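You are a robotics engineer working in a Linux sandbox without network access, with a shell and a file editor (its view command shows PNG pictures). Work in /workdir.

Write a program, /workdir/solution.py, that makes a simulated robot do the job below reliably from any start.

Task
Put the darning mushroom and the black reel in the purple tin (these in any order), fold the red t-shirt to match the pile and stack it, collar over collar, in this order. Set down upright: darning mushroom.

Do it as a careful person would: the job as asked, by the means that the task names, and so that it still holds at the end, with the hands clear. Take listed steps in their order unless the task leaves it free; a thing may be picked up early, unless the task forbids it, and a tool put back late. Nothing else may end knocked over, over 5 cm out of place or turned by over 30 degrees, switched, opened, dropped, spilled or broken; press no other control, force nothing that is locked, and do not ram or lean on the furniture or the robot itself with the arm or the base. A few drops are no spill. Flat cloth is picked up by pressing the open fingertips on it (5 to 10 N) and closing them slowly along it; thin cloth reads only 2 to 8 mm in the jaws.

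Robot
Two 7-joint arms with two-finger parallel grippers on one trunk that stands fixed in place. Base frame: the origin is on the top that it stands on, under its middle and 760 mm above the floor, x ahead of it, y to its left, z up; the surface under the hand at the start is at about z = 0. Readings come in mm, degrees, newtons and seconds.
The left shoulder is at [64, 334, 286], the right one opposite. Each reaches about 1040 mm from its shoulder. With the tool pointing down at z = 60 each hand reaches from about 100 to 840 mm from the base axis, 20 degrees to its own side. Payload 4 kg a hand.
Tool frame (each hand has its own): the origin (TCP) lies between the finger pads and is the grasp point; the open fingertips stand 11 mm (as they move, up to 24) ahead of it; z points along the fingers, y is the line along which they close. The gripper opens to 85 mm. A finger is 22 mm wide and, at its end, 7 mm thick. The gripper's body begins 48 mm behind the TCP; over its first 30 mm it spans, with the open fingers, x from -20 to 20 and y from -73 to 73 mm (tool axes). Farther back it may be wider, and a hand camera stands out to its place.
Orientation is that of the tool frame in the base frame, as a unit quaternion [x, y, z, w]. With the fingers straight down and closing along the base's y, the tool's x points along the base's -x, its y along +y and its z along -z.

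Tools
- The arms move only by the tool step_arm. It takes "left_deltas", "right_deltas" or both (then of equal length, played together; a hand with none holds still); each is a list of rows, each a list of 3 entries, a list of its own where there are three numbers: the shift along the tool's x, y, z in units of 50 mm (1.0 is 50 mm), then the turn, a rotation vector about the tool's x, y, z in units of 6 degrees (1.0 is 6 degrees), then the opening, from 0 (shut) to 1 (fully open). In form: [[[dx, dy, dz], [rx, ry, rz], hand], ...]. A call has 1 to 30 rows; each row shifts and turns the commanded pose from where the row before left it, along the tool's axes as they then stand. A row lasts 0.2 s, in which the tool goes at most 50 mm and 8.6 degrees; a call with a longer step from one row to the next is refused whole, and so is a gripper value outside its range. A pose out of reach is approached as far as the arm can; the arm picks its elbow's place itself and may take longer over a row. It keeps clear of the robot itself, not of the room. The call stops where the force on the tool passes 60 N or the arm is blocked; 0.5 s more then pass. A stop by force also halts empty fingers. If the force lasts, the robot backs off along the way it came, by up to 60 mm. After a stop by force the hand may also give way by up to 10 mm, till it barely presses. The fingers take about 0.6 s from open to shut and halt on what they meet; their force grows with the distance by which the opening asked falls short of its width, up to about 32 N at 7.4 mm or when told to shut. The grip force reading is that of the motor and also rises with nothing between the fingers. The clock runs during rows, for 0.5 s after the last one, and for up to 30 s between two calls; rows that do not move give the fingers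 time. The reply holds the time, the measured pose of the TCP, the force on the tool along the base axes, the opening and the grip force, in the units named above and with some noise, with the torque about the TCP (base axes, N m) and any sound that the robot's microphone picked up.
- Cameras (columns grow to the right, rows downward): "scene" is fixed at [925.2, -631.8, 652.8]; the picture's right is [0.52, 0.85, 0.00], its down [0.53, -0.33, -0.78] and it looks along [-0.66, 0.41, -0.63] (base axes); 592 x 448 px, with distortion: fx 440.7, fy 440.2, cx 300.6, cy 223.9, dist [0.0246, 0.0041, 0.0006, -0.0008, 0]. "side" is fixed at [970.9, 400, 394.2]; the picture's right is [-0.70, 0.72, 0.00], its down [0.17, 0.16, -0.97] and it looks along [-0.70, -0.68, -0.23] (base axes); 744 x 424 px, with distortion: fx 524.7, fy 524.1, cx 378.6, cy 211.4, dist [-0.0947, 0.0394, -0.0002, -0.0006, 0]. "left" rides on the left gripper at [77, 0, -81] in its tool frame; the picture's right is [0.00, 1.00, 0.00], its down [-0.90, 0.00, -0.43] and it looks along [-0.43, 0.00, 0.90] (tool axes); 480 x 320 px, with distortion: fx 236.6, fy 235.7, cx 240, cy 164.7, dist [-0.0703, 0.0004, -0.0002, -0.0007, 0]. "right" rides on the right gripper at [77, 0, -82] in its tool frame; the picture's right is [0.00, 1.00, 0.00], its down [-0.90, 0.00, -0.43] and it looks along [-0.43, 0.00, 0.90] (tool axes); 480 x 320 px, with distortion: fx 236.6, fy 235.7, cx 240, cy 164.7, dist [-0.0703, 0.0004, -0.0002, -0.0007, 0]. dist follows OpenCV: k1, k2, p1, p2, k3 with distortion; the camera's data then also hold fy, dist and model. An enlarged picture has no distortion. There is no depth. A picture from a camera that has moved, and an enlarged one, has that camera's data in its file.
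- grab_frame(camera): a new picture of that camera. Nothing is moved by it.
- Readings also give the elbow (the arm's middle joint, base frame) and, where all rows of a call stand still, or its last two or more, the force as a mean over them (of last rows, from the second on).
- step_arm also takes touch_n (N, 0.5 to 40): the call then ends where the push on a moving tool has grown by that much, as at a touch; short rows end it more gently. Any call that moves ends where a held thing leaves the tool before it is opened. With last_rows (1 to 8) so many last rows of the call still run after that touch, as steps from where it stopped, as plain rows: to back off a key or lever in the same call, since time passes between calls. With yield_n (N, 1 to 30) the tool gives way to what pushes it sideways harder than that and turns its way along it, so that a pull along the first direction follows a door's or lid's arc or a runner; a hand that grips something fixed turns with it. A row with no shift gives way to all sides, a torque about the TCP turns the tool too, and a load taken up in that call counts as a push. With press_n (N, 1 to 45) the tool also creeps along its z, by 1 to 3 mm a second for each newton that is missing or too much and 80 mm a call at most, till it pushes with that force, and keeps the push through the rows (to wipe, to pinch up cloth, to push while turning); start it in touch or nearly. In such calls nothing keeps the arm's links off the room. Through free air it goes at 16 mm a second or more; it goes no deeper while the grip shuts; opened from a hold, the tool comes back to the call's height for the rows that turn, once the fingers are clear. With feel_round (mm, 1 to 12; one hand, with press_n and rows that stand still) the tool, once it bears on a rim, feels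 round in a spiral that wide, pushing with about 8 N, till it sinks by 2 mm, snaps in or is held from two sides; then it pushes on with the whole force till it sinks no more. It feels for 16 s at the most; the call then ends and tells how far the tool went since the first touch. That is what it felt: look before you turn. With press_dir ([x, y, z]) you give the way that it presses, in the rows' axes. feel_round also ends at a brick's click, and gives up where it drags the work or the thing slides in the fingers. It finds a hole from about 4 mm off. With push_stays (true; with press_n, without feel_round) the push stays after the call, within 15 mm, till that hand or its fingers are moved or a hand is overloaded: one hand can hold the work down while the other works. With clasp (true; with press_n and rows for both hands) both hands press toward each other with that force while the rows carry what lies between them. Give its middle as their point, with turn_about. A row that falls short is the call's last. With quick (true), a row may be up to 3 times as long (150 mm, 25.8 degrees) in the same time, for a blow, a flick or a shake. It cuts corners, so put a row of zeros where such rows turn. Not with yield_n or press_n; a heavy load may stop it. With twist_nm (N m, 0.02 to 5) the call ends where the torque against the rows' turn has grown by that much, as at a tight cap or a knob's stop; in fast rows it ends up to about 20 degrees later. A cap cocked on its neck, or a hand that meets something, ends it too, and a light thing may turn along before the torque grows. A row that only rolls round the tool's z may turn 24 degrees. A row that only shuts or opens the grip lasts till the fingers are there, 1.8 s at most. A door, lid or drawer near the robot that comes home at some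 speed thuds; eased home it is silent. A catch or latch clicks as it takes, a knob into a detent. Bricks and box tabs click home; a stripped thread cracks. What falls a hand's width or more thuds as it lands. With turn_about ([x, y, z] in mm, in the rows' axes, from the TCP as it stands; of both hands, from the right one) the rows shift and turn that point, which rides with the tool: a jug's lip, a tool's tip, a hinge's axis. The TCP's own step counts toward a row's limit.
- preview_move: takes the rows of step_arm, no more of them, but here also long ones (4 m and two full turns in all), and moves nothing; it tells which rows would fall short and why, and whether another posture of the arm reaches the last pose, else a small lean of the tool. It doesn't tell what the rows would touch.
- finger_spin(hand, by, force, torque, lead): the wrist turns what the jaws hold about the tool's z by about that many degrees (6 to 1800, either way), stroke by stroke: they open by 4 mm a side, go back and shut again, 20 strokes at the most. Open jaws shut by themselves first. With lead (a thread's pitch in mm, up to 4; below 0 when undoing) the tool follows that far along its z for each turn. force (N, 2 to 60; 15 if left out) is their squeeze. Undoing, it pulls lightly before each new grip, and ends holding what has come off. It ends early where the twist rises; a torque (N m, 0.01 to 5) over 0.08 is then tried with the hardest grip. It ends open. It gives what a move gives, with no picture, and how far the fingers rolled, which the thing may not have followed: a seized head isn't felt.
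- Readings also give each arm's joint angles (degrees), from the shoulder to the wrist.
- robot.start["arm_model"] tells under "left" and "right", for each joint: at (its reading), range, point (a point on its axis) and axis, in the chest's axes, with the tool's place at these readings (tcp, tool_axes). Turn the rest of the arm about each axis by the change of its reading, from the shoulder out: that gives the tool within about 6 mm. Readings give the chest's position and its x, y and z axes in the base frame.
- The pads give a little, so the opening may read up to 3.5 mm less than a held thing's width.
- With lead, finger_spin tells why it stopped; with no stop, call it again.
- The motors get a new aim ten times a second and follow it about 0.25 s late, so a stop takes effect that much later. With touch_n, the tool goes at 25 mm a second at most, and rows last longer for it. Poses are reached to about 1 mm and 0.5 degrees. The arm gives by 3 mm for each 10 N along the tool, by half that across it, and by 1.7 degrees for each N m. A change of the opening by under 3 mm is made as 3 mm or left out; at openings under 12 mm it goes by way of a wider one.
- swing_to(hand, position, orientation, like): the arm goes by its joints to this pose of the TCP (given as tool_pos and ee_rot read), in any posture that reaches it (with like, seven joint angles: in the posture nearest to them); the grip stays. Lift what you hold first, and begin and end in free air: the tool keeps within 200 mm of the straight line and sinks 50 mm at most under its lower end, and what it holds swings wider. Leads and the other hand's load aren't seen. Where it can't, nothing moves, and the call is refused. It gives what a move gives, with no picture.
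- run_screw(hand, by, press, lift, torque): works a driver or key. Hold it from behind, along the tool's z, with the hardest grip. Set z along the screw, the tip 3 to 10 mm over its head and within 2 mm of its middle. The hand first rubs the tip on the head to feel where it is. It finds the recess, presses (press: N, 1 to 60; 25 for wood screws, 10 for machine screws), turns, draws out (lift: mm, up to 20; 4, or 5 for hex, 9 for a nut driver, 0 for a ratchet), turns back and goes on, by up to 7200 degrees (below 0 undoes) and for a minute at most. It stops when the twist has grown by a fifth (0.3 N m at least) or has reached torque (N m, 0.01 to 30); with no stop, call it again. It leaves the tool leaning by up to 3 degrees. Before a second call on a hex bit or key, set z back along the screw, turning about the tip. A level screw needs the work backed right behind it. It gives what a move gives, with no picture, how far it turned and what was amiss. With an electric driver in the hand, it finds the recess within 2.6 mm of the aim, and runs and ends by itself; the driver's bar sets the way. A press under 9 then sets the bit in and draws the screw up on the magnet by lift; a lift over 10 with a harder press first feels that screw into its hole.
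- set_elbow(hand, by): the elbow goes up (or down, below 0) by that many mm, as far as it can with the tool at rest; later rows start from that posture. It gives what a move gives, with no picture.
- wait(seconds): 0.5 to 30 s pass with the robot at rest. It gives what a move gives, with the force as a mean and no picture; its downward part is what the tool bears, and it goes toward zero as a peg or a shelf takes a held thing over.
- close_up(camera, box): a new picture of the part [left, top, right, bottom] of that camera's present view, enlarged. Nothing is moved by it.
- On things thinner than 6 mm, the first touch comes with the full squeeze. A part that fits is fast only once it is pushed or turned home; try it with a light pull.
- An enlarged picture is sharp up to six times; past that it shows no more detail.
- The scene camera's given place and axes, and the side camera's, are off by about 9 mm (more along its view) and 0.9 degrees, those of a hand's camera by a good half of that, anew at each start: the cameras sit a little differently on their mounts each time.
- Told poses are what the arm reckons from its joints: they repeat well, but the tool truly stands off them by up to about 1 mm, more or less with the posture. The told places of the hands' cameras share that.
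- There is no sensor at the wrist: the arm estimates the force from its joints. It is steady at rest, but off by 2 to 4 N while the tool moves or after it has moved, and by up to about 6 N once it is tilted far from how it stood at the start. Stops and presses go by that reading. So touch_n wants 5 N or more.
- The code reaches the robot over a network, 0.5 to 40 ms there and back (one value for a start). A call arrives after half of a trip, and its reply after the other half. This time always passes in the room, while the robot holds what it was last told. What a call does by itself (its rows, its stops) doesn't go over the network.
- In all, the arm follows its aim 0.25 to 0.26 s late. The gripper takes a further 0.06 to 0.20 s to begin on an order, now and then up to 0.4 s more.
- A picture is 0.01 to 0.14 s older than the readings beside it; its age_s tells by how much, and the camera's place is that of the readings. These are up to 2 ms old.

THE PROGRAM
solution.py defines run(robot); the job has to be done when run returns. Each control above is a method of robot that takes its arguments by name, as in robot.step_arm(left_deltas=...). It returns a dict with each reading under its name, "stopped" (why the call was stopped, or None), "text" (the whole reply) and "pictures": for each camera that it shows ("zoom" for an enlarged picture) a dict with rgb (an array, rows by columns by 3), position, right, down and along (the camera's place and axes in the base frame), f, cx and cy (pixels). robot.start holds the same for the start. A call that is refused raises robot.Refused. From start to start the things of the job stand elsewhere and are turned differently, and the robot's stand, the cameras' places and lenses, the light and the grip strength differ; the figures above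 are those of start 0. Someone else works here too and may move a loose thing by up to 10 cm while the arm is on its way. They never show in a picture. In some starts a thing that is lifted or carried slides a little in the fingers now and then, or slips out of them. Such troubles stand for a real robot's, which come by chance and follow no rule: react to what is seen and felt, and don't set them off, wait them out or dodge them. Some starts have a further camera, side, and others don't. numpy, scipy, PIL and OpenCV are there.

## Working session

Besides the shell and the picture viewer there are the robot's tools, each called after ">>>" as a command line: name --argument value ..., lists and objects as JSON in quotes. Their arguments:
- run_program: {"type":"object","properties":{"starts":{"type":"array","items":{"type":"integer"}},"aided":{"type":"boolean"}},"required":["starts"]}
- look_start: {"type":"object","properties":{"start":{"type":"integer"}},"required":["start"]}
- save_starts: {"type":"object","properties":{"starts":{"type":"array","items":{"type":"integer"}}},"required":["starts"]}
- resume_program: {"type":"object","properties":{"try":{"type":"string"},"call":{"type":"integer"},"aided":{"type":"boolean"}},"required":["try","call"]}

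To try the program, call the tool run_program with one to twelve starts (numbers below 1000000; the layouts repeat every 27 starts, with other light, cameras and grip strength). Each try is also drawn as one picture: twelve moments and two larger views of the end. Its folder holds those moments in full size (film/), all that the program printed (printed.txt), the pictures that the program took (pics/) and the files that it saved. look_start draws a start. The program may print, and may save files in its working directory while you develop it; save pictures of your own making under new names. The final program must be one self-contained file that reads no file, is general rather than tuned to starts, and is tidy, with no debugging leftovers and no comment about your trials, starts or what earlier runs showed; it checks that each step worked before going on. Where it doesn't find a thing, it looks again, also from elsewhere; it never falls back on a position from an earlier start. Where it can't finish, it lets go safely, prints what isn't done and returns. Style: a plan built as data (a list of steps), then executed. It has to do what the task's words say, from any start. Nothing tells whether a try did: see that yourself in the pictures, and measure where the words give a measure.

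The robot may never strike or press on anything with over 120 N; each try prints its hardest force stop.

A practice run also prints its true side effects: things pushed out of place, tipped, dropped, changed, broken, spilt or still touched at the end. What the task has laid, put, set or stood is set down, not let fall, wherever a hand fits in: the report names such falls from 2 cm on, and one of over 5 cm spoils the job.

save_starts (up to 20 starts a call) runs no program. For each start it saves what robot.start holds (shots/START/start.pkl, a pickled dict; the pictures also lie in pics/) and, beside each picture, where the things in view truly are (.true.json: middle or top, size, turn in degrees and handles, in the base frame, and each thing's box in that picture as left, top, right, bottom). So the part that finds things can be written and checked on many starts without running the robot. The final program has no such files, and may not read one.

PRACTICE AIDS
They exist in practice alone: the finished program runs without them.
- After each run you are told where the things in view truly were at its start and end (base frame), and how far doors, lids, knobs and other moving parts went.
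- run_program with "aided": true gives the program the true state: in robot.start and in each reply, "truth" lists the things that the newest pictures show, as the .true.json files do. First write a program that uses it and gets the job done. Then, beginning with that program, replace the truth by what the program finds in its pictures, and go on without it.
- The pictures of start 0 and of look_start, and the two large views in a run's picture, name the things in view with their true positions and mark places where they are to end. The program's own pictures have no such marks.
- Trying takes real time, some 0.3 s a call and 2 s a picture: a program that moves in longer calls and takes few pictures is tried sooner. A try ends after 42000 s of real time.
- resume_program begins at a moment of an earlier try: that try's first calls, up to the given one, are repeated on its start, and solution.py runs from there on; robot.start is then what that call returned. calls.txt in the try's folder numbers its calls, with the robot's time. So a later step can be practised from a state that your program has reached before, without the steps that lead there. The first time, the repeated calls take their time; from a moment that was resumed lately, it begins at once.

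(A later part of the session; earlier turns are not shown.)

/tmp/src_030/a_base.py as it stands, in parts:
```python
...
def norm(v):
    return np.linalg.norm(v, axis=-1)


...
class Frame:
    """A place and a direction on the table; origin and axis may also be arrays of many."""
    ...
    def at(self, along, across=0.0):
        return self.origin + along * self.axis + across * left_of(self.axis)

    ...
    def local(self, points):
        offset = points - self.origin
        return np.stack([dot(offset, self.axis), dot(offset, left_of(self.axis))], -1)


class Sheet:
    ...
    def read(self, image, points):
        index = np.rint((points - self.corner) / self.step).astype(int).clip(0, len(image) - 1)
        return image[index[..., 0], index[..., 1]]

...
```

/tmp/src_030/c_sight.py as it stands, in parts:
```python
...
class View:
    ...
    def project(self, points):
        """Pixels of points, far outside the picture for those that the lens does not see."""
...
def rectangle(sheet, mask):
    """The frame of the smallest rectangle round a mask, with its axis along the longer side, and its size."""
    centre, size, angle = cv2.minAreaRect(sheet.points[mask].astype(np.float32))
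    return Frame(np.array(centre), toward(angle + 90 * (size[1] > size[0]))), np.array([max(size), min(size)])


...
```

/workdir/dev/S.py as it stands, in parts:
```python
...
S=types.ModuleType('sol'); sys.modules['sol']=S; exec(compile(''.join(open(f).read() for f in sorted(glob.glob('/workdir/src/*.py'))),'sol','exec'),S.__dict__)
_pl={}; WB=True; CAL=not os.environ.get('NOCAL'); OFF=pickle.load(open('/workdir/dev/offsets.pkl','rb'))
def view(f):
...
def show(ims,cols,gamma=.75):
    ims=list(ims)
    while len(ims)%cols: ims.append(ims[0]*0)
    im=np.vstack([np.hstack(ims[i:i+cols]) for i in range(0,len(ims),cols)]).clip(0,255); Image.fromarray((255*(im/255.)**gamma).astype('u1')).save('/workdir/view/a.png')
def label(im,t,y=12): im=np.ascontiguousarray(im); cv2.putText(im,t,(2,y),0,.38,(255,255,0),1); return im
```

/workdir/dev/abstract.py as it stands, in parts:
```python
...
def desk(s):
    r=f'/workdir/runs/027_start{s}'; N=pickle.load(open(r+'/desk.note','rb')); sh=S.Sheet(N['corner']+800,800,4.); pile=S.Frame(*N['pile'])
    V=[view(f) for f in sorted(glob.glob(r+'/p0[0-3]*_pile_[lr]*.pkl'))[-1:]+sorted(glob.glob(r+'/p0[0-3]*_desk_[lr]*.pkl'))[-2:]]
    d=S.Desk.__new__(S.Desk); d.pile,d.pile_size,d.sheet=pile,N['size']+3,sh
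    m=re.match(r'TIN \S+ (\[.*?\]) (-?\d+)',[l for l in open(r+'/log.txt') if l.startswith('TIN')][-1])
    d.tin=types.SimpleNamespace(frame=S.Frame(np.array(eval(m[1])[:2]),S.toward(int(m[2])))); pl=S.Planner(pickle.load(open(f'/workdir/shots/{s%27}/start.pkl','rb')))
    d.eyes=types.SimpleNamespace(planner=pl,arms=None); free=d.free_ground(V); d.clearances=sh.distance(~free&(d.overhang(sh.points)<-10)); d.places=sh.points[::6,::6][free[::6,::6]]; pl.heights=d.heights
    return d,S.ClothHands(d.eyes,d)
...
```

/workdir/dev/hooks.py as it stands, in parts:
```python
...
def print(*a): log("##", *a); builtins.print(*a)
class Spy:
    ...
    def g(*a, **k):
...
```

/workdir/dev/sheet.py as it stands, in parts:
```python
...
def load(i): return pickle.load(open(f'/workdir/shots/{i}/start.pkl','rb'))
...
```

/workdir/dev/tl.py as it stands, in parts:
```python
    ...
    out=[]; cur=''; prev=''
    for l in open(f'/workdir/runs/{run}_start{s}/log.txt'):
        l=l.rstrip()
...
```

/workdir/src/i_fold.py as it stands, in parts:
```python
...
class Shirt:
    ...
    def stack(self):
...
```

```bash
cd /workdir; cat > /tmp/t1.py <<'EOF'
import sys,re
for s in sys.argv[2:]:
    log=open(f'/workdir/runs/{sys.argv[1]}_start{s}/log.txt').read()
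    if 'STEP stack' not in log: continue
    part=log[log.index('STEP stack'):]
    part=part.split('## stack')[0]
    print('=====',s)
    for l in part.split('\n'):
        if l.startswith(('CHOSE','TIPS','FOLDED','   ->')) or 'carry t' in l: print(re.sub(r' j\[.*?\]','',l)[:170])
        if l.startswith('LOOK'): print(l[:40])
EOF
python3 /tmp/t1.py 031 4322 4325 4326 4327 4343 4331 4337; ls runs/031_start4325 | grep -n "carry_s" | tr '\n' ' '; ls runs/031_start4322 | grep -n "carry_s" | tr '\n' ' '; ls runs/031_start4327 | grep -n "carry_s" | tr '\n' ' '
```

```text
===== 4322
LOOK p187_look_right.pkl t=800.4 wall=12
FOLDED 228 [[91, -97], [310, 99]] pile [[-258, -504], [-16, -259]] area 401 ridges 0.66
   -> [91, -57] -19 [[91, -98], [310, 98]] fill 0.94
CHOSE cost 14.2 span 0 left [272, -41] in -19 -> [358, 338, 77] right [232, -167] in -19 -> [368, 189, 72] stroke -178 cpu 1.2
TIPS shut left z[6.8, 2.6] cmd[4.3, 0.7] pitch 14.8 lean 0 F9 g9.7
  . carry t=818.6 n8 [90s] l [263 -42 25 71 -42 -14] F[0 0 -1] g8.8 | r [189 -163 62 71 -1 -19] F[-2 2 -1] g84.0 
TIPS shut right z[6.9, 3.3] cmd[5.3, 1.7] pitch 14.3 lean -18 F7 g8.0
  . carry t=830.5 n12 [146s] l [366 80 246 74 21 -21] F[1 -2 -3] g8.8 | r [352 -69 223 74 -22 -7] F[-1 4 0] g7.6 
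  . carry t=833.9 n11 [122s] l [608 349 251 82 -7 -7] F[0 0 0] g8.4 | r [614 199 226 82 34 0] F[0 4 -2] g7.6 
  . carry t=835.3 n4 [49s] l [608 348 252 82 -7 -7] F[0 0 0] g8.4 | r [612 199 232 82 35 0] F[0 3 -3] g7.6 
  . carry t=838.8 n14 [142s] l [349 338 74 82 -3 -24] F[2 -2 -1] g8.4 | r [377 189 73 82 0 -6] F[-1 3 0] g7.6 
LOOK p205_look_right.pkl t=847.0 wall=13
FOLDED 228 [[-139, -110], [64, 103]] pile [[-139, -110], [64, 103]] area 371 ridges 0.61
   -> [408, 254] -3 [[-140, -100], [61, 100]] fill 0.92
===== 4325
LOOK p115_look_right.pkl t=491.9 wall=81
FOLDED 229 [[94, -95], [314, 105]] pile [[-238, -580], [8, -346]] area 414 ridges 0.5
   -> [113, -253] 17 [[94, -100], [314, 100]] fill 0.94
CHOSE cost 5.7 span 0 left [251, -145] in 17 -> [353, 340, 74] right [298, -269] in 29 -> [364, 208, 76] stroke -178 cpu 0.4
TIPS shut left z[7.6, 3.4] cmd[3.9, 0.3] pitch 15.0 lean -0 F10 g9.2 | right z[5.7, 2.1] cmd[4.6, 1.2] pitch 14.2 lean 36 F9 g8.8
  . carry t=519.5 n8 [229s] l [357 7 240 -78 0 0] F[0 0 0] g8.8 | r [394 -119 233 -67 -15 34] F[0 0 -1] g8.0 
  . carry t=523.1 n15 [254s] l [608 353 245 -92 0 0] F[2 0 -1] g8.8 | r [612 220 244 -80 7 35] F[-1 -1 -1] g8.0 
  . carry t=524.4 n4 [89s] l [608 352 245 -92 0 0] F[2 0 0] g8.8 | r [612 220 245 -80 7 35] F[-1 -1 -1] g8.0 
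  . carry t=527.6 n9 [225s] l [352 340 72 -92 -8 -6] F[2 0 2] g8.8 | r [365 209 76 -70 -10 28] F[1 0 1] g8.0 
LOOK p132_look_right.pkl t=549.6 wall=98
FOLDED 229 [[-141, -101], [68, 97]] pile [[-141, -101], [68, 97]] area 380 ridges 0.28
   -> [407, 275] 2 [[-141, -100], [68, 98]] fill 0.92
CHOSE cost 4.5 span 0 left [339, 348] in 2 -> [364, 345, 76] right [337, 216] in 2 -> [362, 223, 73] stroke -178 cpu 0.5
TIPS shut left z[54.3, 50.7] cmd[51.4, 48.0] pitch 14.2 lean -30 F14 g8.3 | right z[58.1, 54.2] cmd[53.6, 50.0] pitch 13.1 lean 12 F19 g10.0
  . carry t=571.1 n6 [120s] l [417 347 230 93 0 -28] F[0 -2 0] g8.0 | r [426 222 219 92 1 13] F[0 -1 -2] g9.2 
  . carry t=573.7 n6 [119s] l [602 355 236 94 0 -28] F[-2 0 1] g8.0 | r [606 234 238 93 14 21] F[-1 0 0] g9.2 
  . carry t=575.8 n4 [101s] l [602 355 236 93 0 -28] F[-2 0 1] g8.0 | r [607 234 238 93 14 21] F[-1 0 0] g9.2 
  . carry t=578.9 n9 [191s] l [362 345 74 94 2 -30] F[-1 0 0] g8.0 | r [365 224 73 93 0 12] F[1 0 1] g9.2 
LOOK p148_look_left.pkl t=594.4 wall=113
FOLDED 229 [[-128, -116], [82, 103]] pile [[-129, -118], [83, 102]] area 372 ridges 0.34
===== 4326
LOOK p151_look_right.pkl t=669.5 wall=11
FOLDED 230 [[120, -99], [340, 113]] pile [[-179, -573], [39, -362]] area 409 ridges 0.75
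   -> [133, -196] 2 [[121, -103], [341, 107]] fill 0.89
CHOSE cost 5.5 span 0 left [339, -115] in 2 -> [368, 359, 73] right [351, -247] in 14 -> [382, 228, 77] stroke -177 cpu 0.5
TIPS shut left z[7.8, 3.8] cmd[4.9, 1.3] pitch 15.0 lean -0 F7 g8.7 | right z[5.7, 1.3] cmd[3.6, 0.2] pitch 14.6 lean 36 F10 g11.5
  . carry t=693.5 n8 [98s] l [421 35 220 -88 0 0] F[-2 2 0] g8.4 | r [428 -98 221 -77 -7 35] F[1 0 0] g11.2 
  . carry t=696.5 n10 [124s] l [606 373 225 -88 0 0] F[-2 2 0] g8.4 | r [610 242 226 -76 6 35] F[-1 -1 -1] g11.2 
  . carry t=697.9 n4 [59s] l [606 373 225 -88 0 0] F[-2 1 0] g8.4 | r [611 241 229 -76 7 35] F[-2 0 -1] g11.2 
  . carry t=700.3 n9 [114s] l [371 360 72 -88 -8 0] F[0 1 -1] g8.4 | r [381 227 77 -70 -12 34] F[0 0 1] g11.2 
LOOK p167_look_left.pkl t=713.8 wall=124
FOLDED 230 [[-140, -114], [69, 102]] pile [[-140, -114], [69, 102]] area 389 ridges 0.64
   -> [407, 273] 0 [[-139, -105], [68, 109]] fill 0.88
CHOSE cost 4.3 span 0 left [337, 348] in 0 -> [356, 350, 76] right [343, 216] in 0 -> [370, 229, 73] stroke -177 cpu 0.2
TIPS shut left z[55.9, 51.8] cmd[54.2, 50.7] pitch 14.5 lean -30 F9 g10.1 | right z[59.8, 56.0] cmd[56.1, 52.5] pitch 14.2 lean 12 F9 g8.4
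  . carry t=739.3 n6 [92s] l [418 349 229 91 0 -28] F[1 0 -1] g9.5 | r [421 229 225 91 -1 14] F[-1 2 -1] g6.7 
  . carry t=741.4 n6 [80s] l [600 363 234 93 0 -28] F[-1 0 -2] g9.5 | r [606 242 234 93 21 21] F[0 3 -1] g6.4 
  . carry t=742.8 n4 [46s] l [600 364 234 93 0 -28] F[-1 0 -2] g9.5 | r [606 242 234 93 21 21] F[0 3 -1] g6.4 
  . carry t=745.5 n9 [100s] l [360 350 75 93 2 -30] F[2 -1 0] g9.5 | r [367 228 74 94 0 12] F[1 2 1] g6.4 
LOOK p183_look_left.pkl t=759.1 wall=133
FOLDED 230 [[-130, -101], [90, 121]] pile [[-127, -111], [87, 109]] area 387 ridges 0.61
   -> [407, 276] 11 [[-118, -107], [88, 108]] fill 0.87
===== 4327
LOOK p139_look_right.pkl t=582.7 wall=95
FOLDED 229 [[93, -96], [313, 98]] pile [[-254, -563], [-14, -335]] area 394 ridges 0.34
   -> [105, -244] 18 [[93, -97], [313, 97]] fill 0.92
CHOSE cost 5.0 span 0 left [249, -131] in 18 -> [361, 342, 73] right [293, -255] in 30 -> [370, 210, 76] stroke -176 cpu 0.2
TIPS shut left z[8.8, 4.6] cmd[6.7, 3.0] pitch 15.1 lean 0 F7 g9.1 | right z[5.1, 1.5] cmd[3.9, 0.5] pitch 14.7 lean 36 F6 g8.4
  . carry t=611.3 n8 [194s] l [357 19 229 -76 0 0] F[-1 0 -2] g8.7 | r [387 -108 234 -64 -14 28] F[-1 -1 -1] g8.4 
  . carry t=614.9 n15 [202s] l [608 358 236 -86 0 0] F[-2 -2 -2] g8.7 | r [613 226 241 -74 0 42] F[-2 -2 0] g8.0 
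  . carry t=617.0 n4 [100s] l [608 358 236 -86 0 0] F[-2 -1 -2] g8.7 | r [614 226 242 -74 0 42] F[-2 -3 -1] g8.0 
  . carry t=619.5 n9 [125s] l [364 342 72 -86 -8 -1] F[1 -1 0] g8.4 | r [368 209 75 -70 -10 28] F[1 -1 -1] g8.0 
LOOK p155_look_left.pkl t=632.7 wall=110
FOLDED 229 [[-117, -95], [99, 100]] pile [[-117, -95], [99, 100]] area 379 ridges 0.38
   -> [407, 283] 1 [[-118, -97], [98, 97]] fill 0.9
===== 4343
LOOK p133_look_right.pkl t=549.3 wall=87
FOLDED 229 [[14, -96], [240, 96]] pile [[-291, -477], [-50, -236]] area 392 ridges 0.66
   -> [125, -32] -21 [[12, -95], [241, 95]] fill 0.9
CHOSE cost 14.5 span 0 left [238, 4] in -21 -> [358, 357, 76] right [192, -119] in -21 -> [366, 207, 74] stroke -178 cpu 1.1
TIPS shut right z[5.1, 1.3] cmd[3.0, -0.6] pitch 14.5 lean -12 F11 g8.4
  . carry t=567.3 n8 [126s] l [199 19 60 69 4 -2] F[1 1 -1] g84.4 | r [184 -135 25 68 -21 7] F[-1 0 1] g6.1 
TIPS shut left z[8.8, 4.5] cmd[6.3, 2.7] pitch 13.9 lean -0 F10 g10.7
  . carry t=579.8 n12 [217s] l [359 115 234 77 -15 -6] F[0 1 0] g9.6 | r [313 -27 246 77 14 -7] F[-2 0 1] g5.2 
  . carry t=582.6 n10 [156s] l [612 367 241 95 -7 0] F[0 2 -2] g9.3 | r [619 219 252 96 28 7] F[-3 0 -1] g5.2 
  . carry t=584.0 n4 [65s] l [613 366 241 96 -7 0] F[0 0 -1] g9.3 | r [618 218 251 96 28 7] F[-4 0 0] g5.2 
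  . carry t=587.8 n12 [251s] l [363 356 76 95 -6 -19] F[1 2 -1] g9.6 | r [362 208 75 96 9 -5] F[-1 0 2] g5.2 
LOOK p151_look_left.pkl t=599.7 wall=105
FOLDED 229 [[-121, -94], [112, 101]] pile [[-121, -94], [112, 101]] area 385 ridges 0.56
   -> [407, 278] 6 [[-119, -97], [107, 98]] fill 0.87
===== 4331
LOOK p138_look_right.pkl t=605.7 wall=11
FOLDED 227 [[145, -103], [355, 99]] pile [[-198, -519], [14, -315]] area 386 ridges 0.55
   -> [109, -383] 7 [[146, -101], [355, 101]] fill 0.91
CHOSE cost 2.6 span 0 left [313, -291] in 7 -> [359, 130, 76] right [329, -422] in 7 -> [368, 9, 75] stroke -175 cpu 0.1
TIPS shut left z[6.1, 2.2] cmd[3.2, -0.3] pitch 14.7 lean -18 F6 g8.8 | right z[7.0, 2.7] cmd[4.8, 1.3] pitch 14.4 lean 24 F13 g10.8
  . carry t=630.1 n8 [130s] l [399 -163 235 -84 0 -21] F[2 -2 -1] g7.9 | r [418 -284 230 -84 -1 21] F[-1 -1 0] g9.6 
  . carry t=633.7 n10 [121s] l [604 151 238 -86 0 -21] F[1 -1 -1] g7.9 | r [614 29 242 -86 0 21] F[0 -1 -1] g9.6 
  . carry t=635.9 n4 [78s] l [604 151 243 -87 0 -21] F[1 0 -1] g7.9 | r [614 31 242 -86 0 21] F[1 -1 -1] g9.6 
  . carry t=638.3 n9 [110s] l [356 131 76 -87 -7 -19] F[1 -2 0] g7.9 | r [370 9 77 -83 -3 24] F[2 -2 -1] g9.6 
LOOK p154_look_left.pkl t=651.9 wall=124
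FOLDED 227 [[-138, -108], [78, 99]] pile [[-138, -108], [78, 99]] area 405 ridges 0.48
   -> [411, 68] 5 [[-137, -104], [78, 103]] fill 0.91
===== 4337
LOOK p094_look_right.pkl t=415.6 wall=69
FOLDED 229 [[-13, -100], [215, 101]] pile [[-397, -466], [-164, -243]] area 409 ridges 0.42
   -> [423, -516] 34 [[-13, -100], [215, 101]] fill 0.9
CHOSE cost 7.1 span 0 left [434, -417] in 34 -> [358, 1, 76] right [513, -523] in 34 -> [453, -76, 74] stroke -133 cpu 0.5
TIPS shut left z[2.3, -1.3] cmd[0.2, -3.2] pitch 14.7 lean -30 F3 g7.7 | right z[5.9, 2.2] cmd[3.4, -0.1] pitch 14.2 lean 18 F8 g8.3
  . carry t=438.3 n8 [121s] l [466 -238 243 -53 21 -21] F[0 -1 -2] g7.2 | r [545 -330 237 -53 -8 14] F[-2 2 1] g8.0 
  . carry t=442.2 n12 [225s] l [533 188 249 -44 21 -21] F[0 0 -2] g7.2 | r [621 105 248 -44 0 28] F[-2 3 1] g8.0 
  . carry t=444.4 n4 [109s] l [532 188 250 -44 21 -21] F[2 1 -1] g7.2 | r [622 106 246 -44 0 28] F[-3 2 1] g8.0 
  . carry t=448.1 n14 [226s] l [360 2 75 -44 18 -7] F[1 0 0] g6.7 | r [453 -79 74 -44 -13 13] F[0 0 0] g8.0 
LOOK p110_look_left.pkl t=459.8 wall=830
FOLDED 229 [[-111, -107], [110, 93]] pile [[-111, -107], [110, 93]] area 397 ridges 0.36
   -> [446, -14] 45 [[-112, -99], [110, 99]] fill 0.9
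161:p120_carry_scene.pkl 162:p121_carry_side.pkl 163:p122_carry_scene.pkl 164:p123_carry_side.pkl 165:p124_carry_scene.pkl 166:p125_carry_side.pkl 181:p137_carry_scene.pkl 182:p138_carry_side.pkl 183:p139_carry_scene.pkl 184:p140_carry_side.pkl 185:p141_carry_scene.pkl 186:p142_carry_side.pkl 250:p190_carry_scene.pkl 251:p191_carry_side.pkl 255:p194_carry_scene.pkl 256:p195_carry_side.pkl 257:p196_carry_scene.pkl 258:p197_carry_side.pkl 259:p198_carry_scene.pkl 260:p199_carry_side.pkl 191:p144_carry_scene.pkl 192:p145_carry_side.pkl 193:p146_carry_scene.pkl 194:p147_carry_side.pkl 195:p148_carry_scene.pkl 196:p149_carry_side.pkl 
```

```bash
cd /workdir; cat > /tmp/s3.py <<'EOF'
import sys; sys.path.insert(0,'/workdir/dev')
from S import *
import re
ims=[]; run=sys.argv[1]
for s in sys.argv[2:]:
    log=open(f'/workdir/runs/{run}_start{s}/log.txt').read()
    if 'STEP stack' not in log: continue
    part=log[log.index('STEP stack'):].split('## stack')[0]
    d=pickle.load(open(f'/workdir/runs/{run}_start{s}/desk.note','rb')); pile=S.Frame(*d['pile'])
    for l in part.split('\n'):
        if l.startswith('LOOK'):
            f=f'/workdir/runs/{run}_start{s}/'+l.split()[1]; v=view(f); o=pickle.load(open(f[:-4]+'.note','rb'))['outline']
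            c=(o.min(0)+o.max(0))/2; on=np.linalg.norm(c-pile.origin)<80; fr=pile if on else S.Frame(c,pile.axis); z=61 if on else 12
            px=300; g=np.stack(np.meshgrid(np.linspace(-170,170,px),np.linspace(-170,170,px),indexing='ij'),-1); P=fr.at(g[...,:1],g[...,1:])
            m=v.project(np.dstack([P,np.full((px,px),z)])).astype('f4'); im=cv2.remap(v.rgb,m,None,cv2.INTER_LINEAR); im*=130/np.median(im[120:180,120:180,0]); im=im.clip(0,255).astype('u1')
            if fr is pile: cv2.rectangle(im,(int((170-94.5)/340*px),int((170-114.5)/340*px)),(int((170+94.5)/340*px),int((170+114.5)/340*px)),(255,255,255),1)
            ims.append(label(im,f'{s} {l.split()[1]}'))
show(ims,6,.8)
EOF
python3 /tmp/s3.py 031 4322 4327 4330 4325 4321 4326 4341 4342 4343 4331 4337
```

```text
(no output)
```

View /workdir/view/a.png

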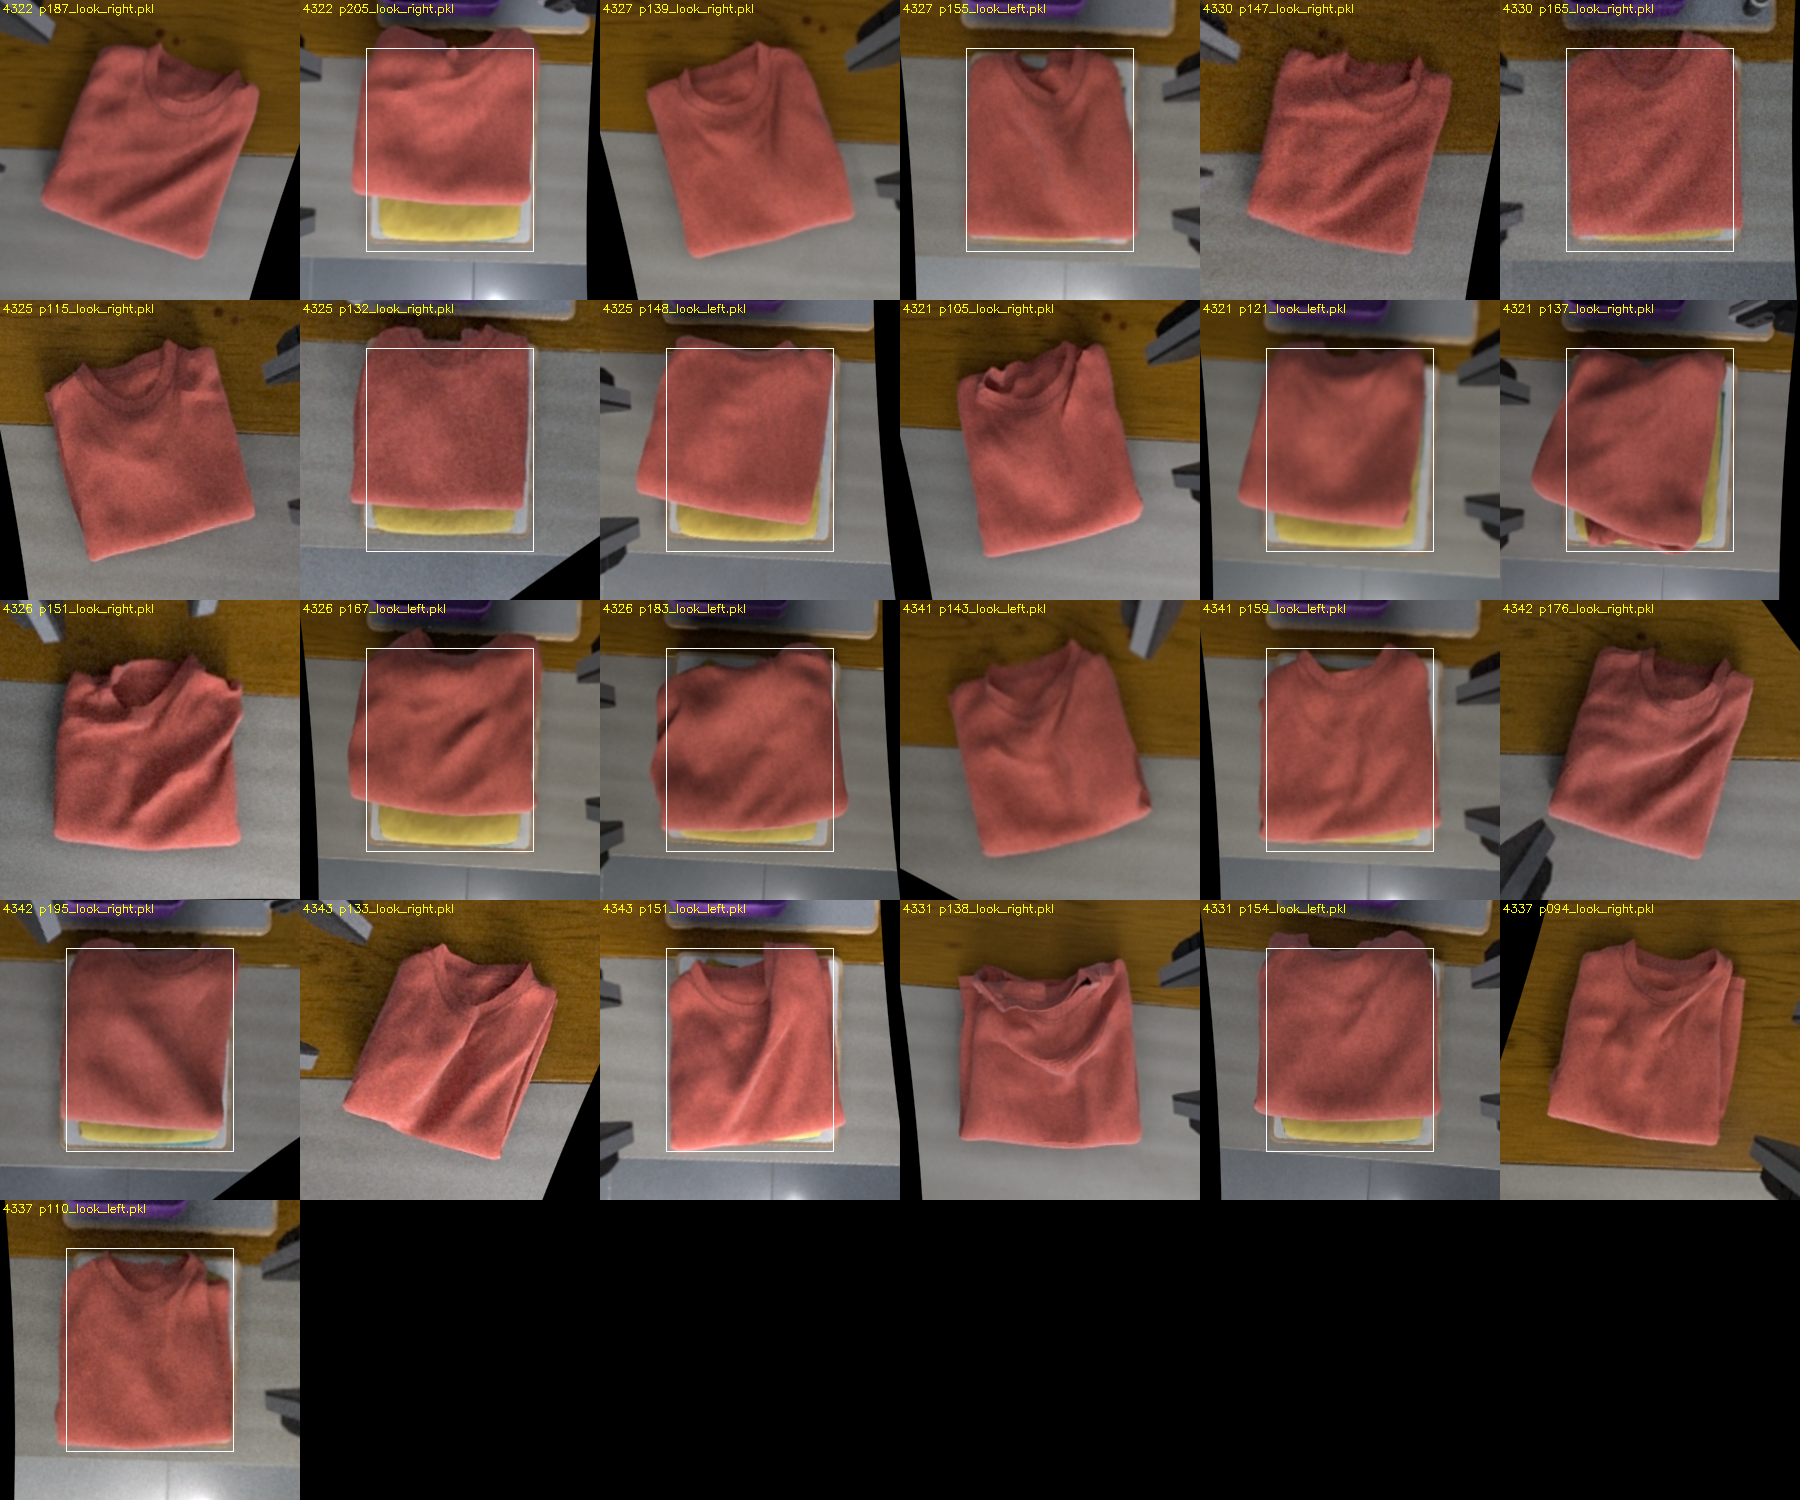

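```bash
cd /workdir; cat > /tmp/s4.py <<'EOF'
import sys; sys.path.insert(0,'/workdir/dev')
from S import *
ims=[]; run=sys.argv[1]
for s in sys.argv[2:]:
    fs=sorted(glob.glob(f'/workdir/runs/{run}_start{s}/p*.pkl'))
    i0=[i for i,f in enumerate(fs) if 'carry_scene' in f]
    il=[i for i,f in enumerate(fs) if 'letgo_scene' in f and i>i0[0]][0]
    sel=[f for f in fs[:il] if 'carry_side' in f][-2:] + [f for f in fs[:il] if 'carry_scene' in f][-2:]+fs[il+1:il+5]
    for f in sel:
        v=view(f); im=v.rgb.astype('f4')
        if 'side' in f or 'scene' in f:
            hands=pickle.load(open(f,'rb'))['pose']; c=(hands['left'][:3]+hands['right'][:3])/2; c[2]=max(c[2]-90,60); 
            if c[2]==60: c[0]+=50
            q=v.project(c[None])[0]; w=(200 if 'side' in f else 110)
            M=np.array([[112/w*1,0,112-q[0]*112/w],[0,112/w,112-q[1]*112/w]],'f4'); im=cv2.warpAffine(im,M,(224,224),flags=cv2.INTER_CUBIC)
        else: im=cv2.resize(im[:,80:400],(224,224),interpolation=cv2.INTER_AREA)
        im=im*min(3,130/np.percentile(im,75)); ims.append(label(im.clip(0,255).astype('u1'),s+' '+os.path.basename(f)[:-4]))
show(ims,8,.8)
EOF
python3 /tmp/s4.py 031 4322 4325 4326 4321 4331 4327 4343 4337
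```

```text
/tmp/s4.py:17: RuntimeWarning: divide by zero encountered in scalar divide
  im=im*min(3,130/np.percentile(im,75)); ims.append(label(im.clip(0,255).astype('u1'),s+' '+os.path.basename(f)[:-4]))
```

View /workdir/view/a.png

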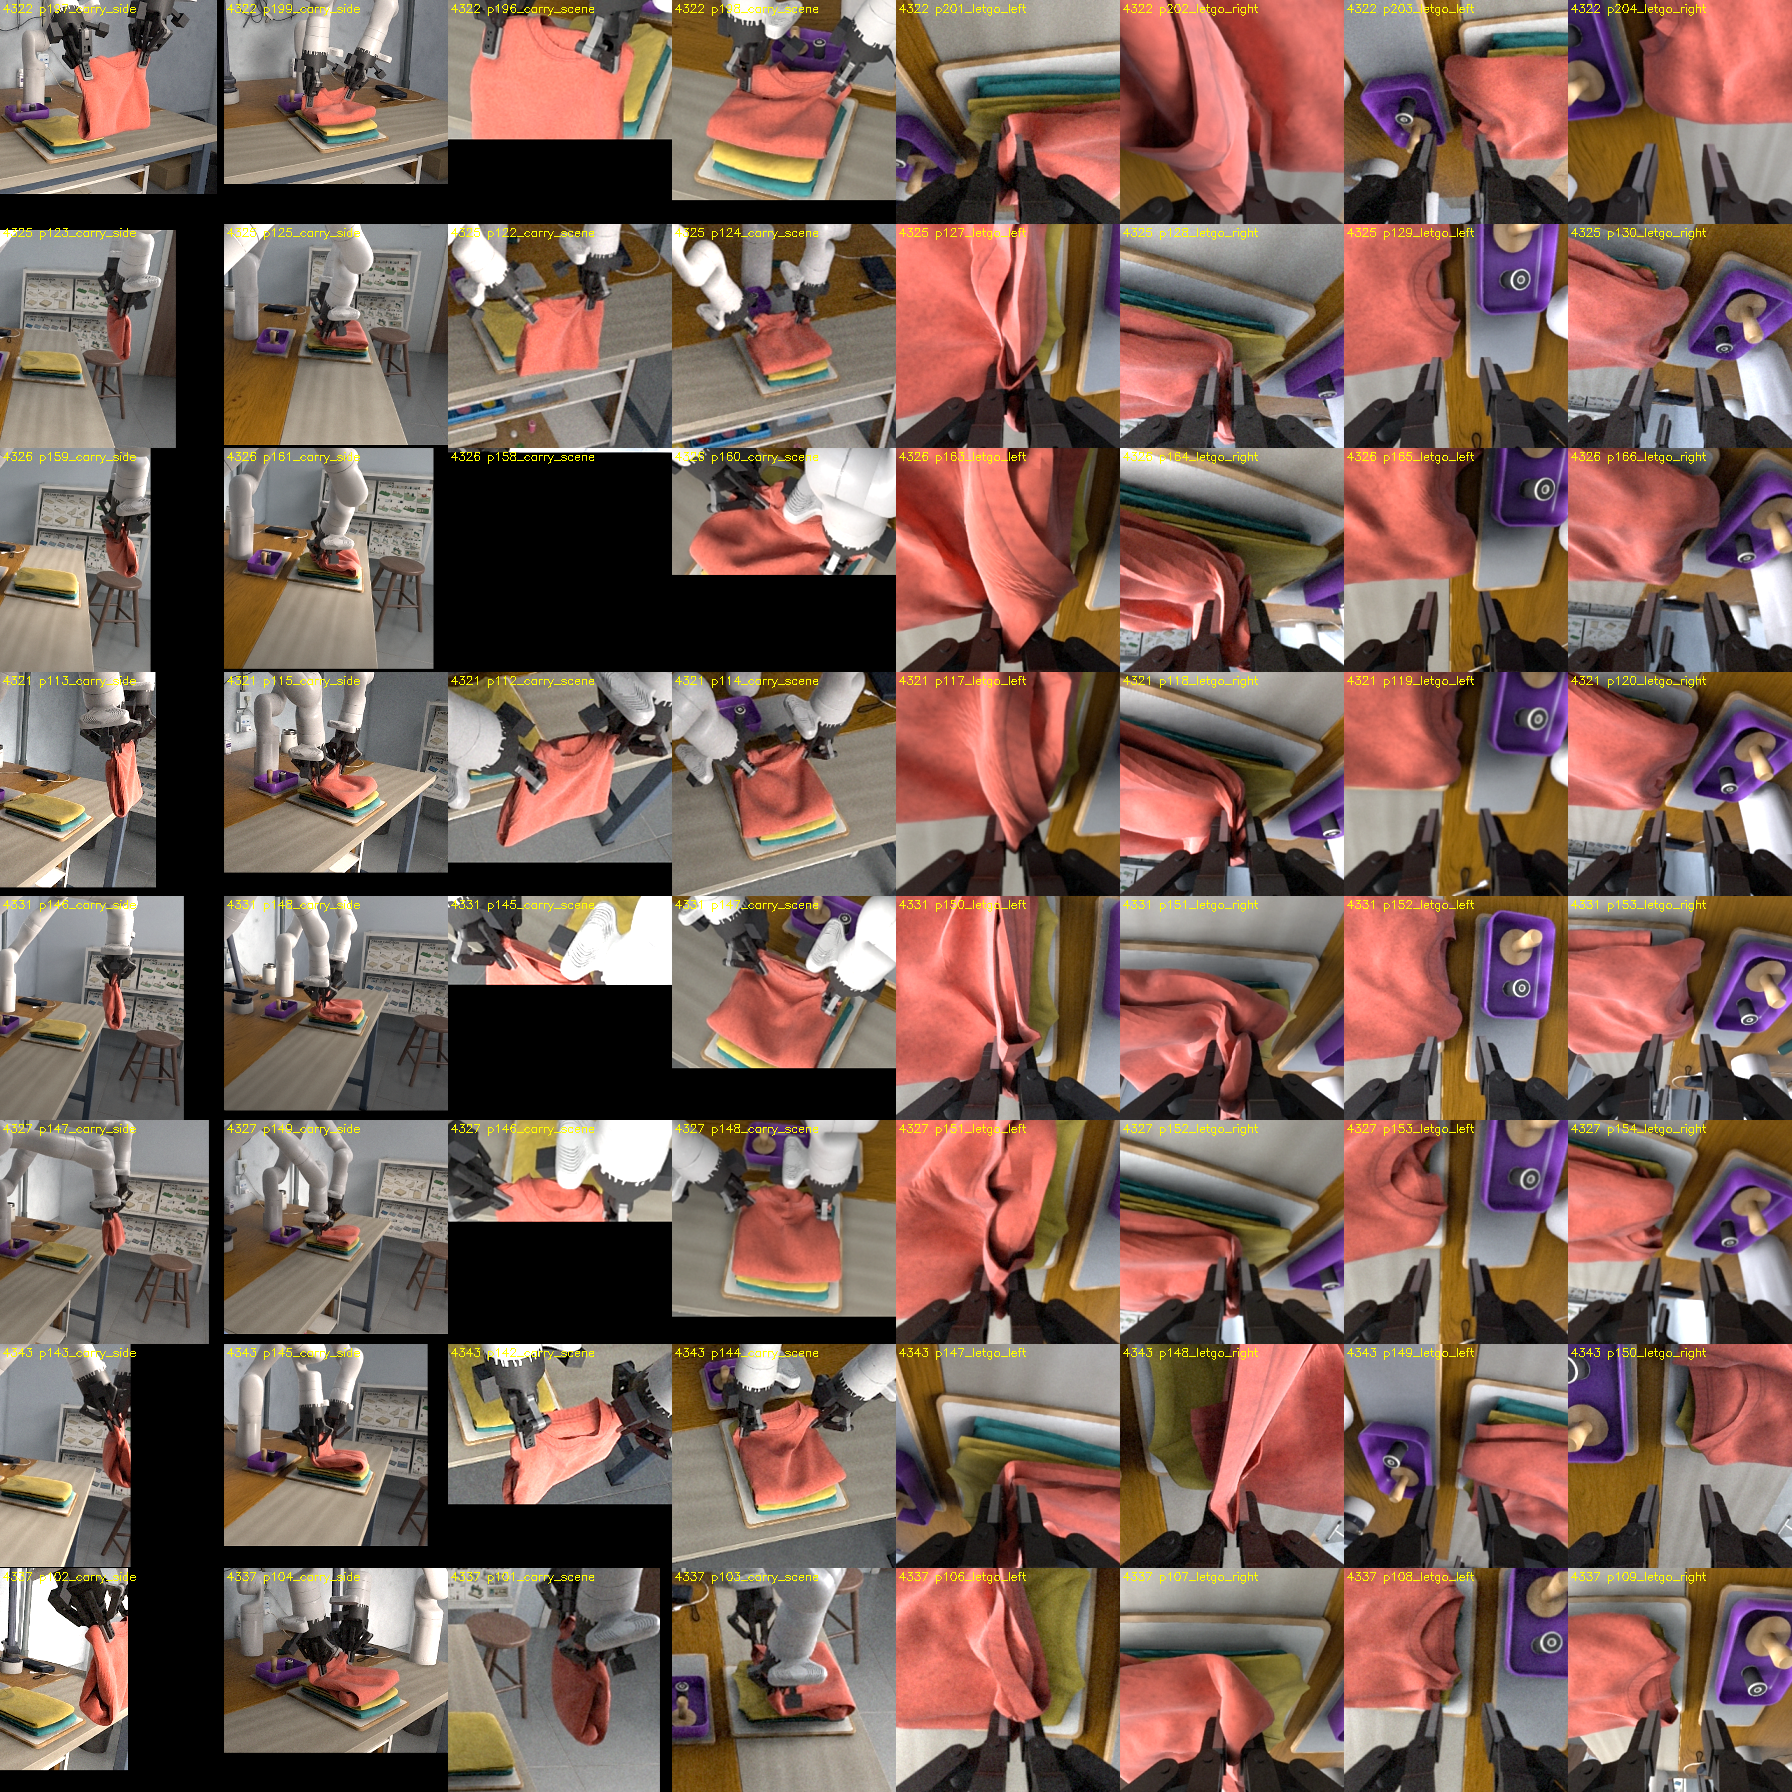

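```bash
cd /workdir; cat > /tmp/s5.py <<'EOF'
import sys; sys.path.insert(0,'/workdir/dev')
from S import *
ims=[]; run=sys.argv[1]
for s in sys.argv[2:]:
    fs=sorted(glob.glob(f'/workdir/runs/{run}_start{s}/p*.pkl'))
    d=pickle.load(open(f'/workdir/runs/{run}_start{s}/desk.note','rb')); pile=S.Frame(*d['pile'])
    i0=[i for i,f in enumerate(fs) if 'carry_scene' in f]
    il=[i for i,f in enumerate(fs) if 'letgo_scene' in f and i>i0[0]][0]
    sel=[f for f in fs[:il] if 'carry_side' in f][-3:]
    for f in sel:
        v=view(f); hands=pickle.load(open(f,'rb'))['pose']; c=(hands['left'][:3]+hands['right'][:3])/2
        # vertical plane through the pile axis
        A,Z=np.meshgrid(np.linspace(-160,290,450),np.linspace(290,-10,300)); P=np.dstack([pile.at(A[...,None],pile.local(c[:2])[1]),Z])
        m=v.project(P).astype('f4'); im=cv2.remap(v.rgb,m,None,cv2.INTER_CUBIC); im=(im*min(3,130/np.percentile(im,75))).clip(0,255).astype('u1').copy()
        a=pile.local(c[:2])[0]; cv2.circle(im,(int(a+160),int(290-c[2])),3,(0,255,0),-1)
        for k in (100,150): cv2.line(im,(int(a+160-30),int(290-c[2]+k)),(int(a+160+30),int(290-c[2]+k)),(0,255,0),1)
        cv2.rectangle(im,(160-114,290-51),(160+114,290),(0,255,255),1)
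        ims.append(label(im,s+' '+os.path.basename(f)[:-4]+f' a={a:.0f} z={c[2]:.0f}'))
show(ims,3,.8)
EOF
python3 /tmp/s5.py 031 4325 4326 4331 4327 4341 4330; python3 /tmp/t1.py 029 2166 2169 2170 2173 2182 | grep -v LOOK | cut -c1-150
```

```text
===== 2166
FOLDED 228 [[91, -99], [309, 98]] pile [[-244, -588], [-10, -364]] area 403 ridges 0.19
   -> [103, -253] 14 [[91, -99], [309, 98]] fill 0.94
CHOSE cost 7.1 span 0 left [234, -162] in 14 -> [342, 345, 75] right [272, -288] in 26 -> [351, 203, 77] stroke -178 cpu 0.5
TIPS shut left z[7.0, 3.0] cmd[4.5, 0.9] pitch 15.0 lean 12 F6 g8.4 | right z[3.0, -0.4] cmd[1.9, -1.4] pitch 14.2 lean 42 F7 g8.1
  . carry t=519.2 n29 [363s] l [338 345 75 -94 -7 13] F[1 0 1] g7.5 | r [355 203 74 -70 -13 34] F[2 1 -1] g7.5 
FOLDED 228 [[-120, -83], [104, 121]] pile [[-120, -83], [104, 121]] area 399 ridges 0.32
   -> [405, 292] 5 [[-118, -100], [102, 102]] fill 0.9
CHOSE cost 4.0 span 0 left [345, 362] in 5 -> [346, 345, 76] right [354, 230] in 5 -> [348, 223, 73] stroke -178 cpu 0.5
TIPS shut left z[53.5, 49.7] cmd[52.7, 49.2] pitch 14.9 lean -30 F5 g8.7 | right z[57.3, 53.6] cmd[54.3, 50.7] pitch 14.5 lean 12 F6 g8.1
  . carry t=560.8 n21 [315s] l [347 344 76 94 3 -36] F[3 -3 -2] g8.4 | r [345 224 72 94 -1 12] F[2 3 1] g7.2 
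FOLDED 228 [[-109, -115], [107, 96]] pile [[-111, -98], [109, 115]] area 386 ridges 0.46
   -> [406, 276] 9 [[-104, -104], [106, 105]] fill 0.88
===== 2169
FOLDED 226 [[-13, -103], [208, 98]] pile [[-402, -461], [-159, -233]] area 408 ridges 0.45
   -> [397, -481] 33 [[-12, -101], [207, 101]] fill 0.93
CHOSE cost 6.0 span 0 left [411, -404] in 33 -> [361, 14, 73] right [482, -515] in 33 -> [447, -72, 75] stroke -135 cpu 0.4
TIPS shut left z[8.9, 5.1] cmd[4.1, 0.6] pitch 14.3 lean -25 F9 g8.7 | right z[7.8, 4.0] cmd[4.5, 0.9] pitch 14.5 lean 18 F12 g8.7
  . carry t=893.4 n17 [287s] l [521 89 247 -48 14 -16] F[3 -4 0] g8.0 | r [603 7 242 -48 -2 24] F[-2 2 0] g8.4 
  . carry t=897.2 n16 [130s] l [364 12 73 -46 8 -9] F[5 -3 2] g8.0 | r [450 -72 74 -46 -16 18] F[-1 4 0] g8.4 
FOLDED 226 [[-117, -110], [98, 93]] pile [[-117, -110], [98, 93]] area 409 ridges 0.2
   -> [442, 10] 45 [[-117, -103], [98, 101]] fill 0.93
===== 2170
FOLDED 225 [[87, -101], [309, 96]] pile [[-280, -545], [-51, -340]] area 404 ridges 0.59
   -> [93, -210] 10 [[85, -98], [309, 98]] fill 0.92
CHOSE cost 9.6 span 0 left [235, -112] in 10 -> [344, 353, 73] right [253, -242] in 22 -> [352, 220, 77] stroke -174 cpu 0.6
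TIPS shut left z[5.7, 1.7] cmd[2.4, -1.3] pitch 14.9 lean -1 F8 g8.4 | right z[6.5, 3.2] cmd[4.2, 0.9] pitch 14.4 lean 42 F9 g7.7
  . carry t=769.6 n17 [186s] l [484 221 244 -80 0 0] F[0 -1 1] g8.0 | r [498 90 247 -68 -7 38] F[-1 -1 1] g6.6 
  . carry t=773.5 n17 [185s] l [348 352 72 -80 -8 -1] F[1 0 1] g8.0 | r [350 220 78 -68 -13 33] F[0 -1 -1] g6.6 
FOLDED 225 [[-116, -103], [108, 96]] pile [[-116, -103], [108, 96]] area 401 ridges 0.59
   -> [405, 275] 10 [[-113, -101], [104, 101]] fill 0.91
===== 2173
FOLDED 229 [[35, -98], [260, 98]] pile [[-392, -446], [-161, -245]] area 410 ridges 0.44
   -> [424, -535] 45 [[35, -98], [260, 98]] fill 0.93
CHOSE cost 8.7 span 0 left [460, -418] in 45 -> [369, -4, 77] right [547, -519] in 45 -> [459, -93, 73] stroke -130 cpu 0.7
TIPS shut left z[10.3, 6.6] cmd[7.4, 4.0] pitch 14.6 lean -36 F4 g8.8 | right z[7.8, 4.0] cmd[4.6, 0.9] pitch 14.5 lean 6 F12 g8.5
  . carry t=631.6 n20 [325s] l [535 194 247 -36 28 -21] F[3 0 -1] g8.2 | r [631 113 252 -37 6 21] F[-1 3 1] g8.2 
  . carry t=636.5 n19 [313s] l [370 -5 75 -37 24 -8] F[2 -1 -1] g7.5 | r [461 -93 73 -37 -10 7] F[-1 3 0] g8.2 
FOLDED 229 [[-115, -112], [104, 91]] pile [[-115, -112], [104, 91]] area 400 ridges 0.46
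   -> [448, -5] 48 [[-113, -101], [104, 100]] fill 0.92
===== 2182
FOLDED 227 [[79, -96], [292, 97]] pile [[-269, -593], [-6, -355]] area 364 ridges 0.52
   -> [131, -306] 30 [[79, -97], [292, 96]] fill 0.89
CHOSE cost 9.0 span 0 left [213, -173] in 30 -> [346, 354, 74] right [289, -282] in 42 -> [362, 222, 76] stroke -178 cpu 0.5
TIPS shut left z[7.1, 3.4] cmd[3.8, 0.2] pitch 14.4 lean -0 F5 g8.0 | right z[6.2, 2.5] cmd[3.9, 0.4] pitch 14.4 lean 30 F13 g8.8
  . carry t=737.8 n17 [200s] l [492 210 244 -81 0 -4] F[1 0 0] g7.1 | r [519 82 234 -70 -2 31] F[0 2 2] g7.7 
  . carry t=742.3 n16 [180s] l [349 355 71 -90 -8 0] F[2 -1 1] g6.8 | r [359 224 76 -69 -11 28] F[1 0 1] g7.7 
FOLDED 227 [[-122, -104], [101, 88]] pile [[-122, -104], [101, 88]] area 367 ridges 0.6
   -> [410, 269] 2 [[-122, -95], [101, 97]] fill 0.86
```

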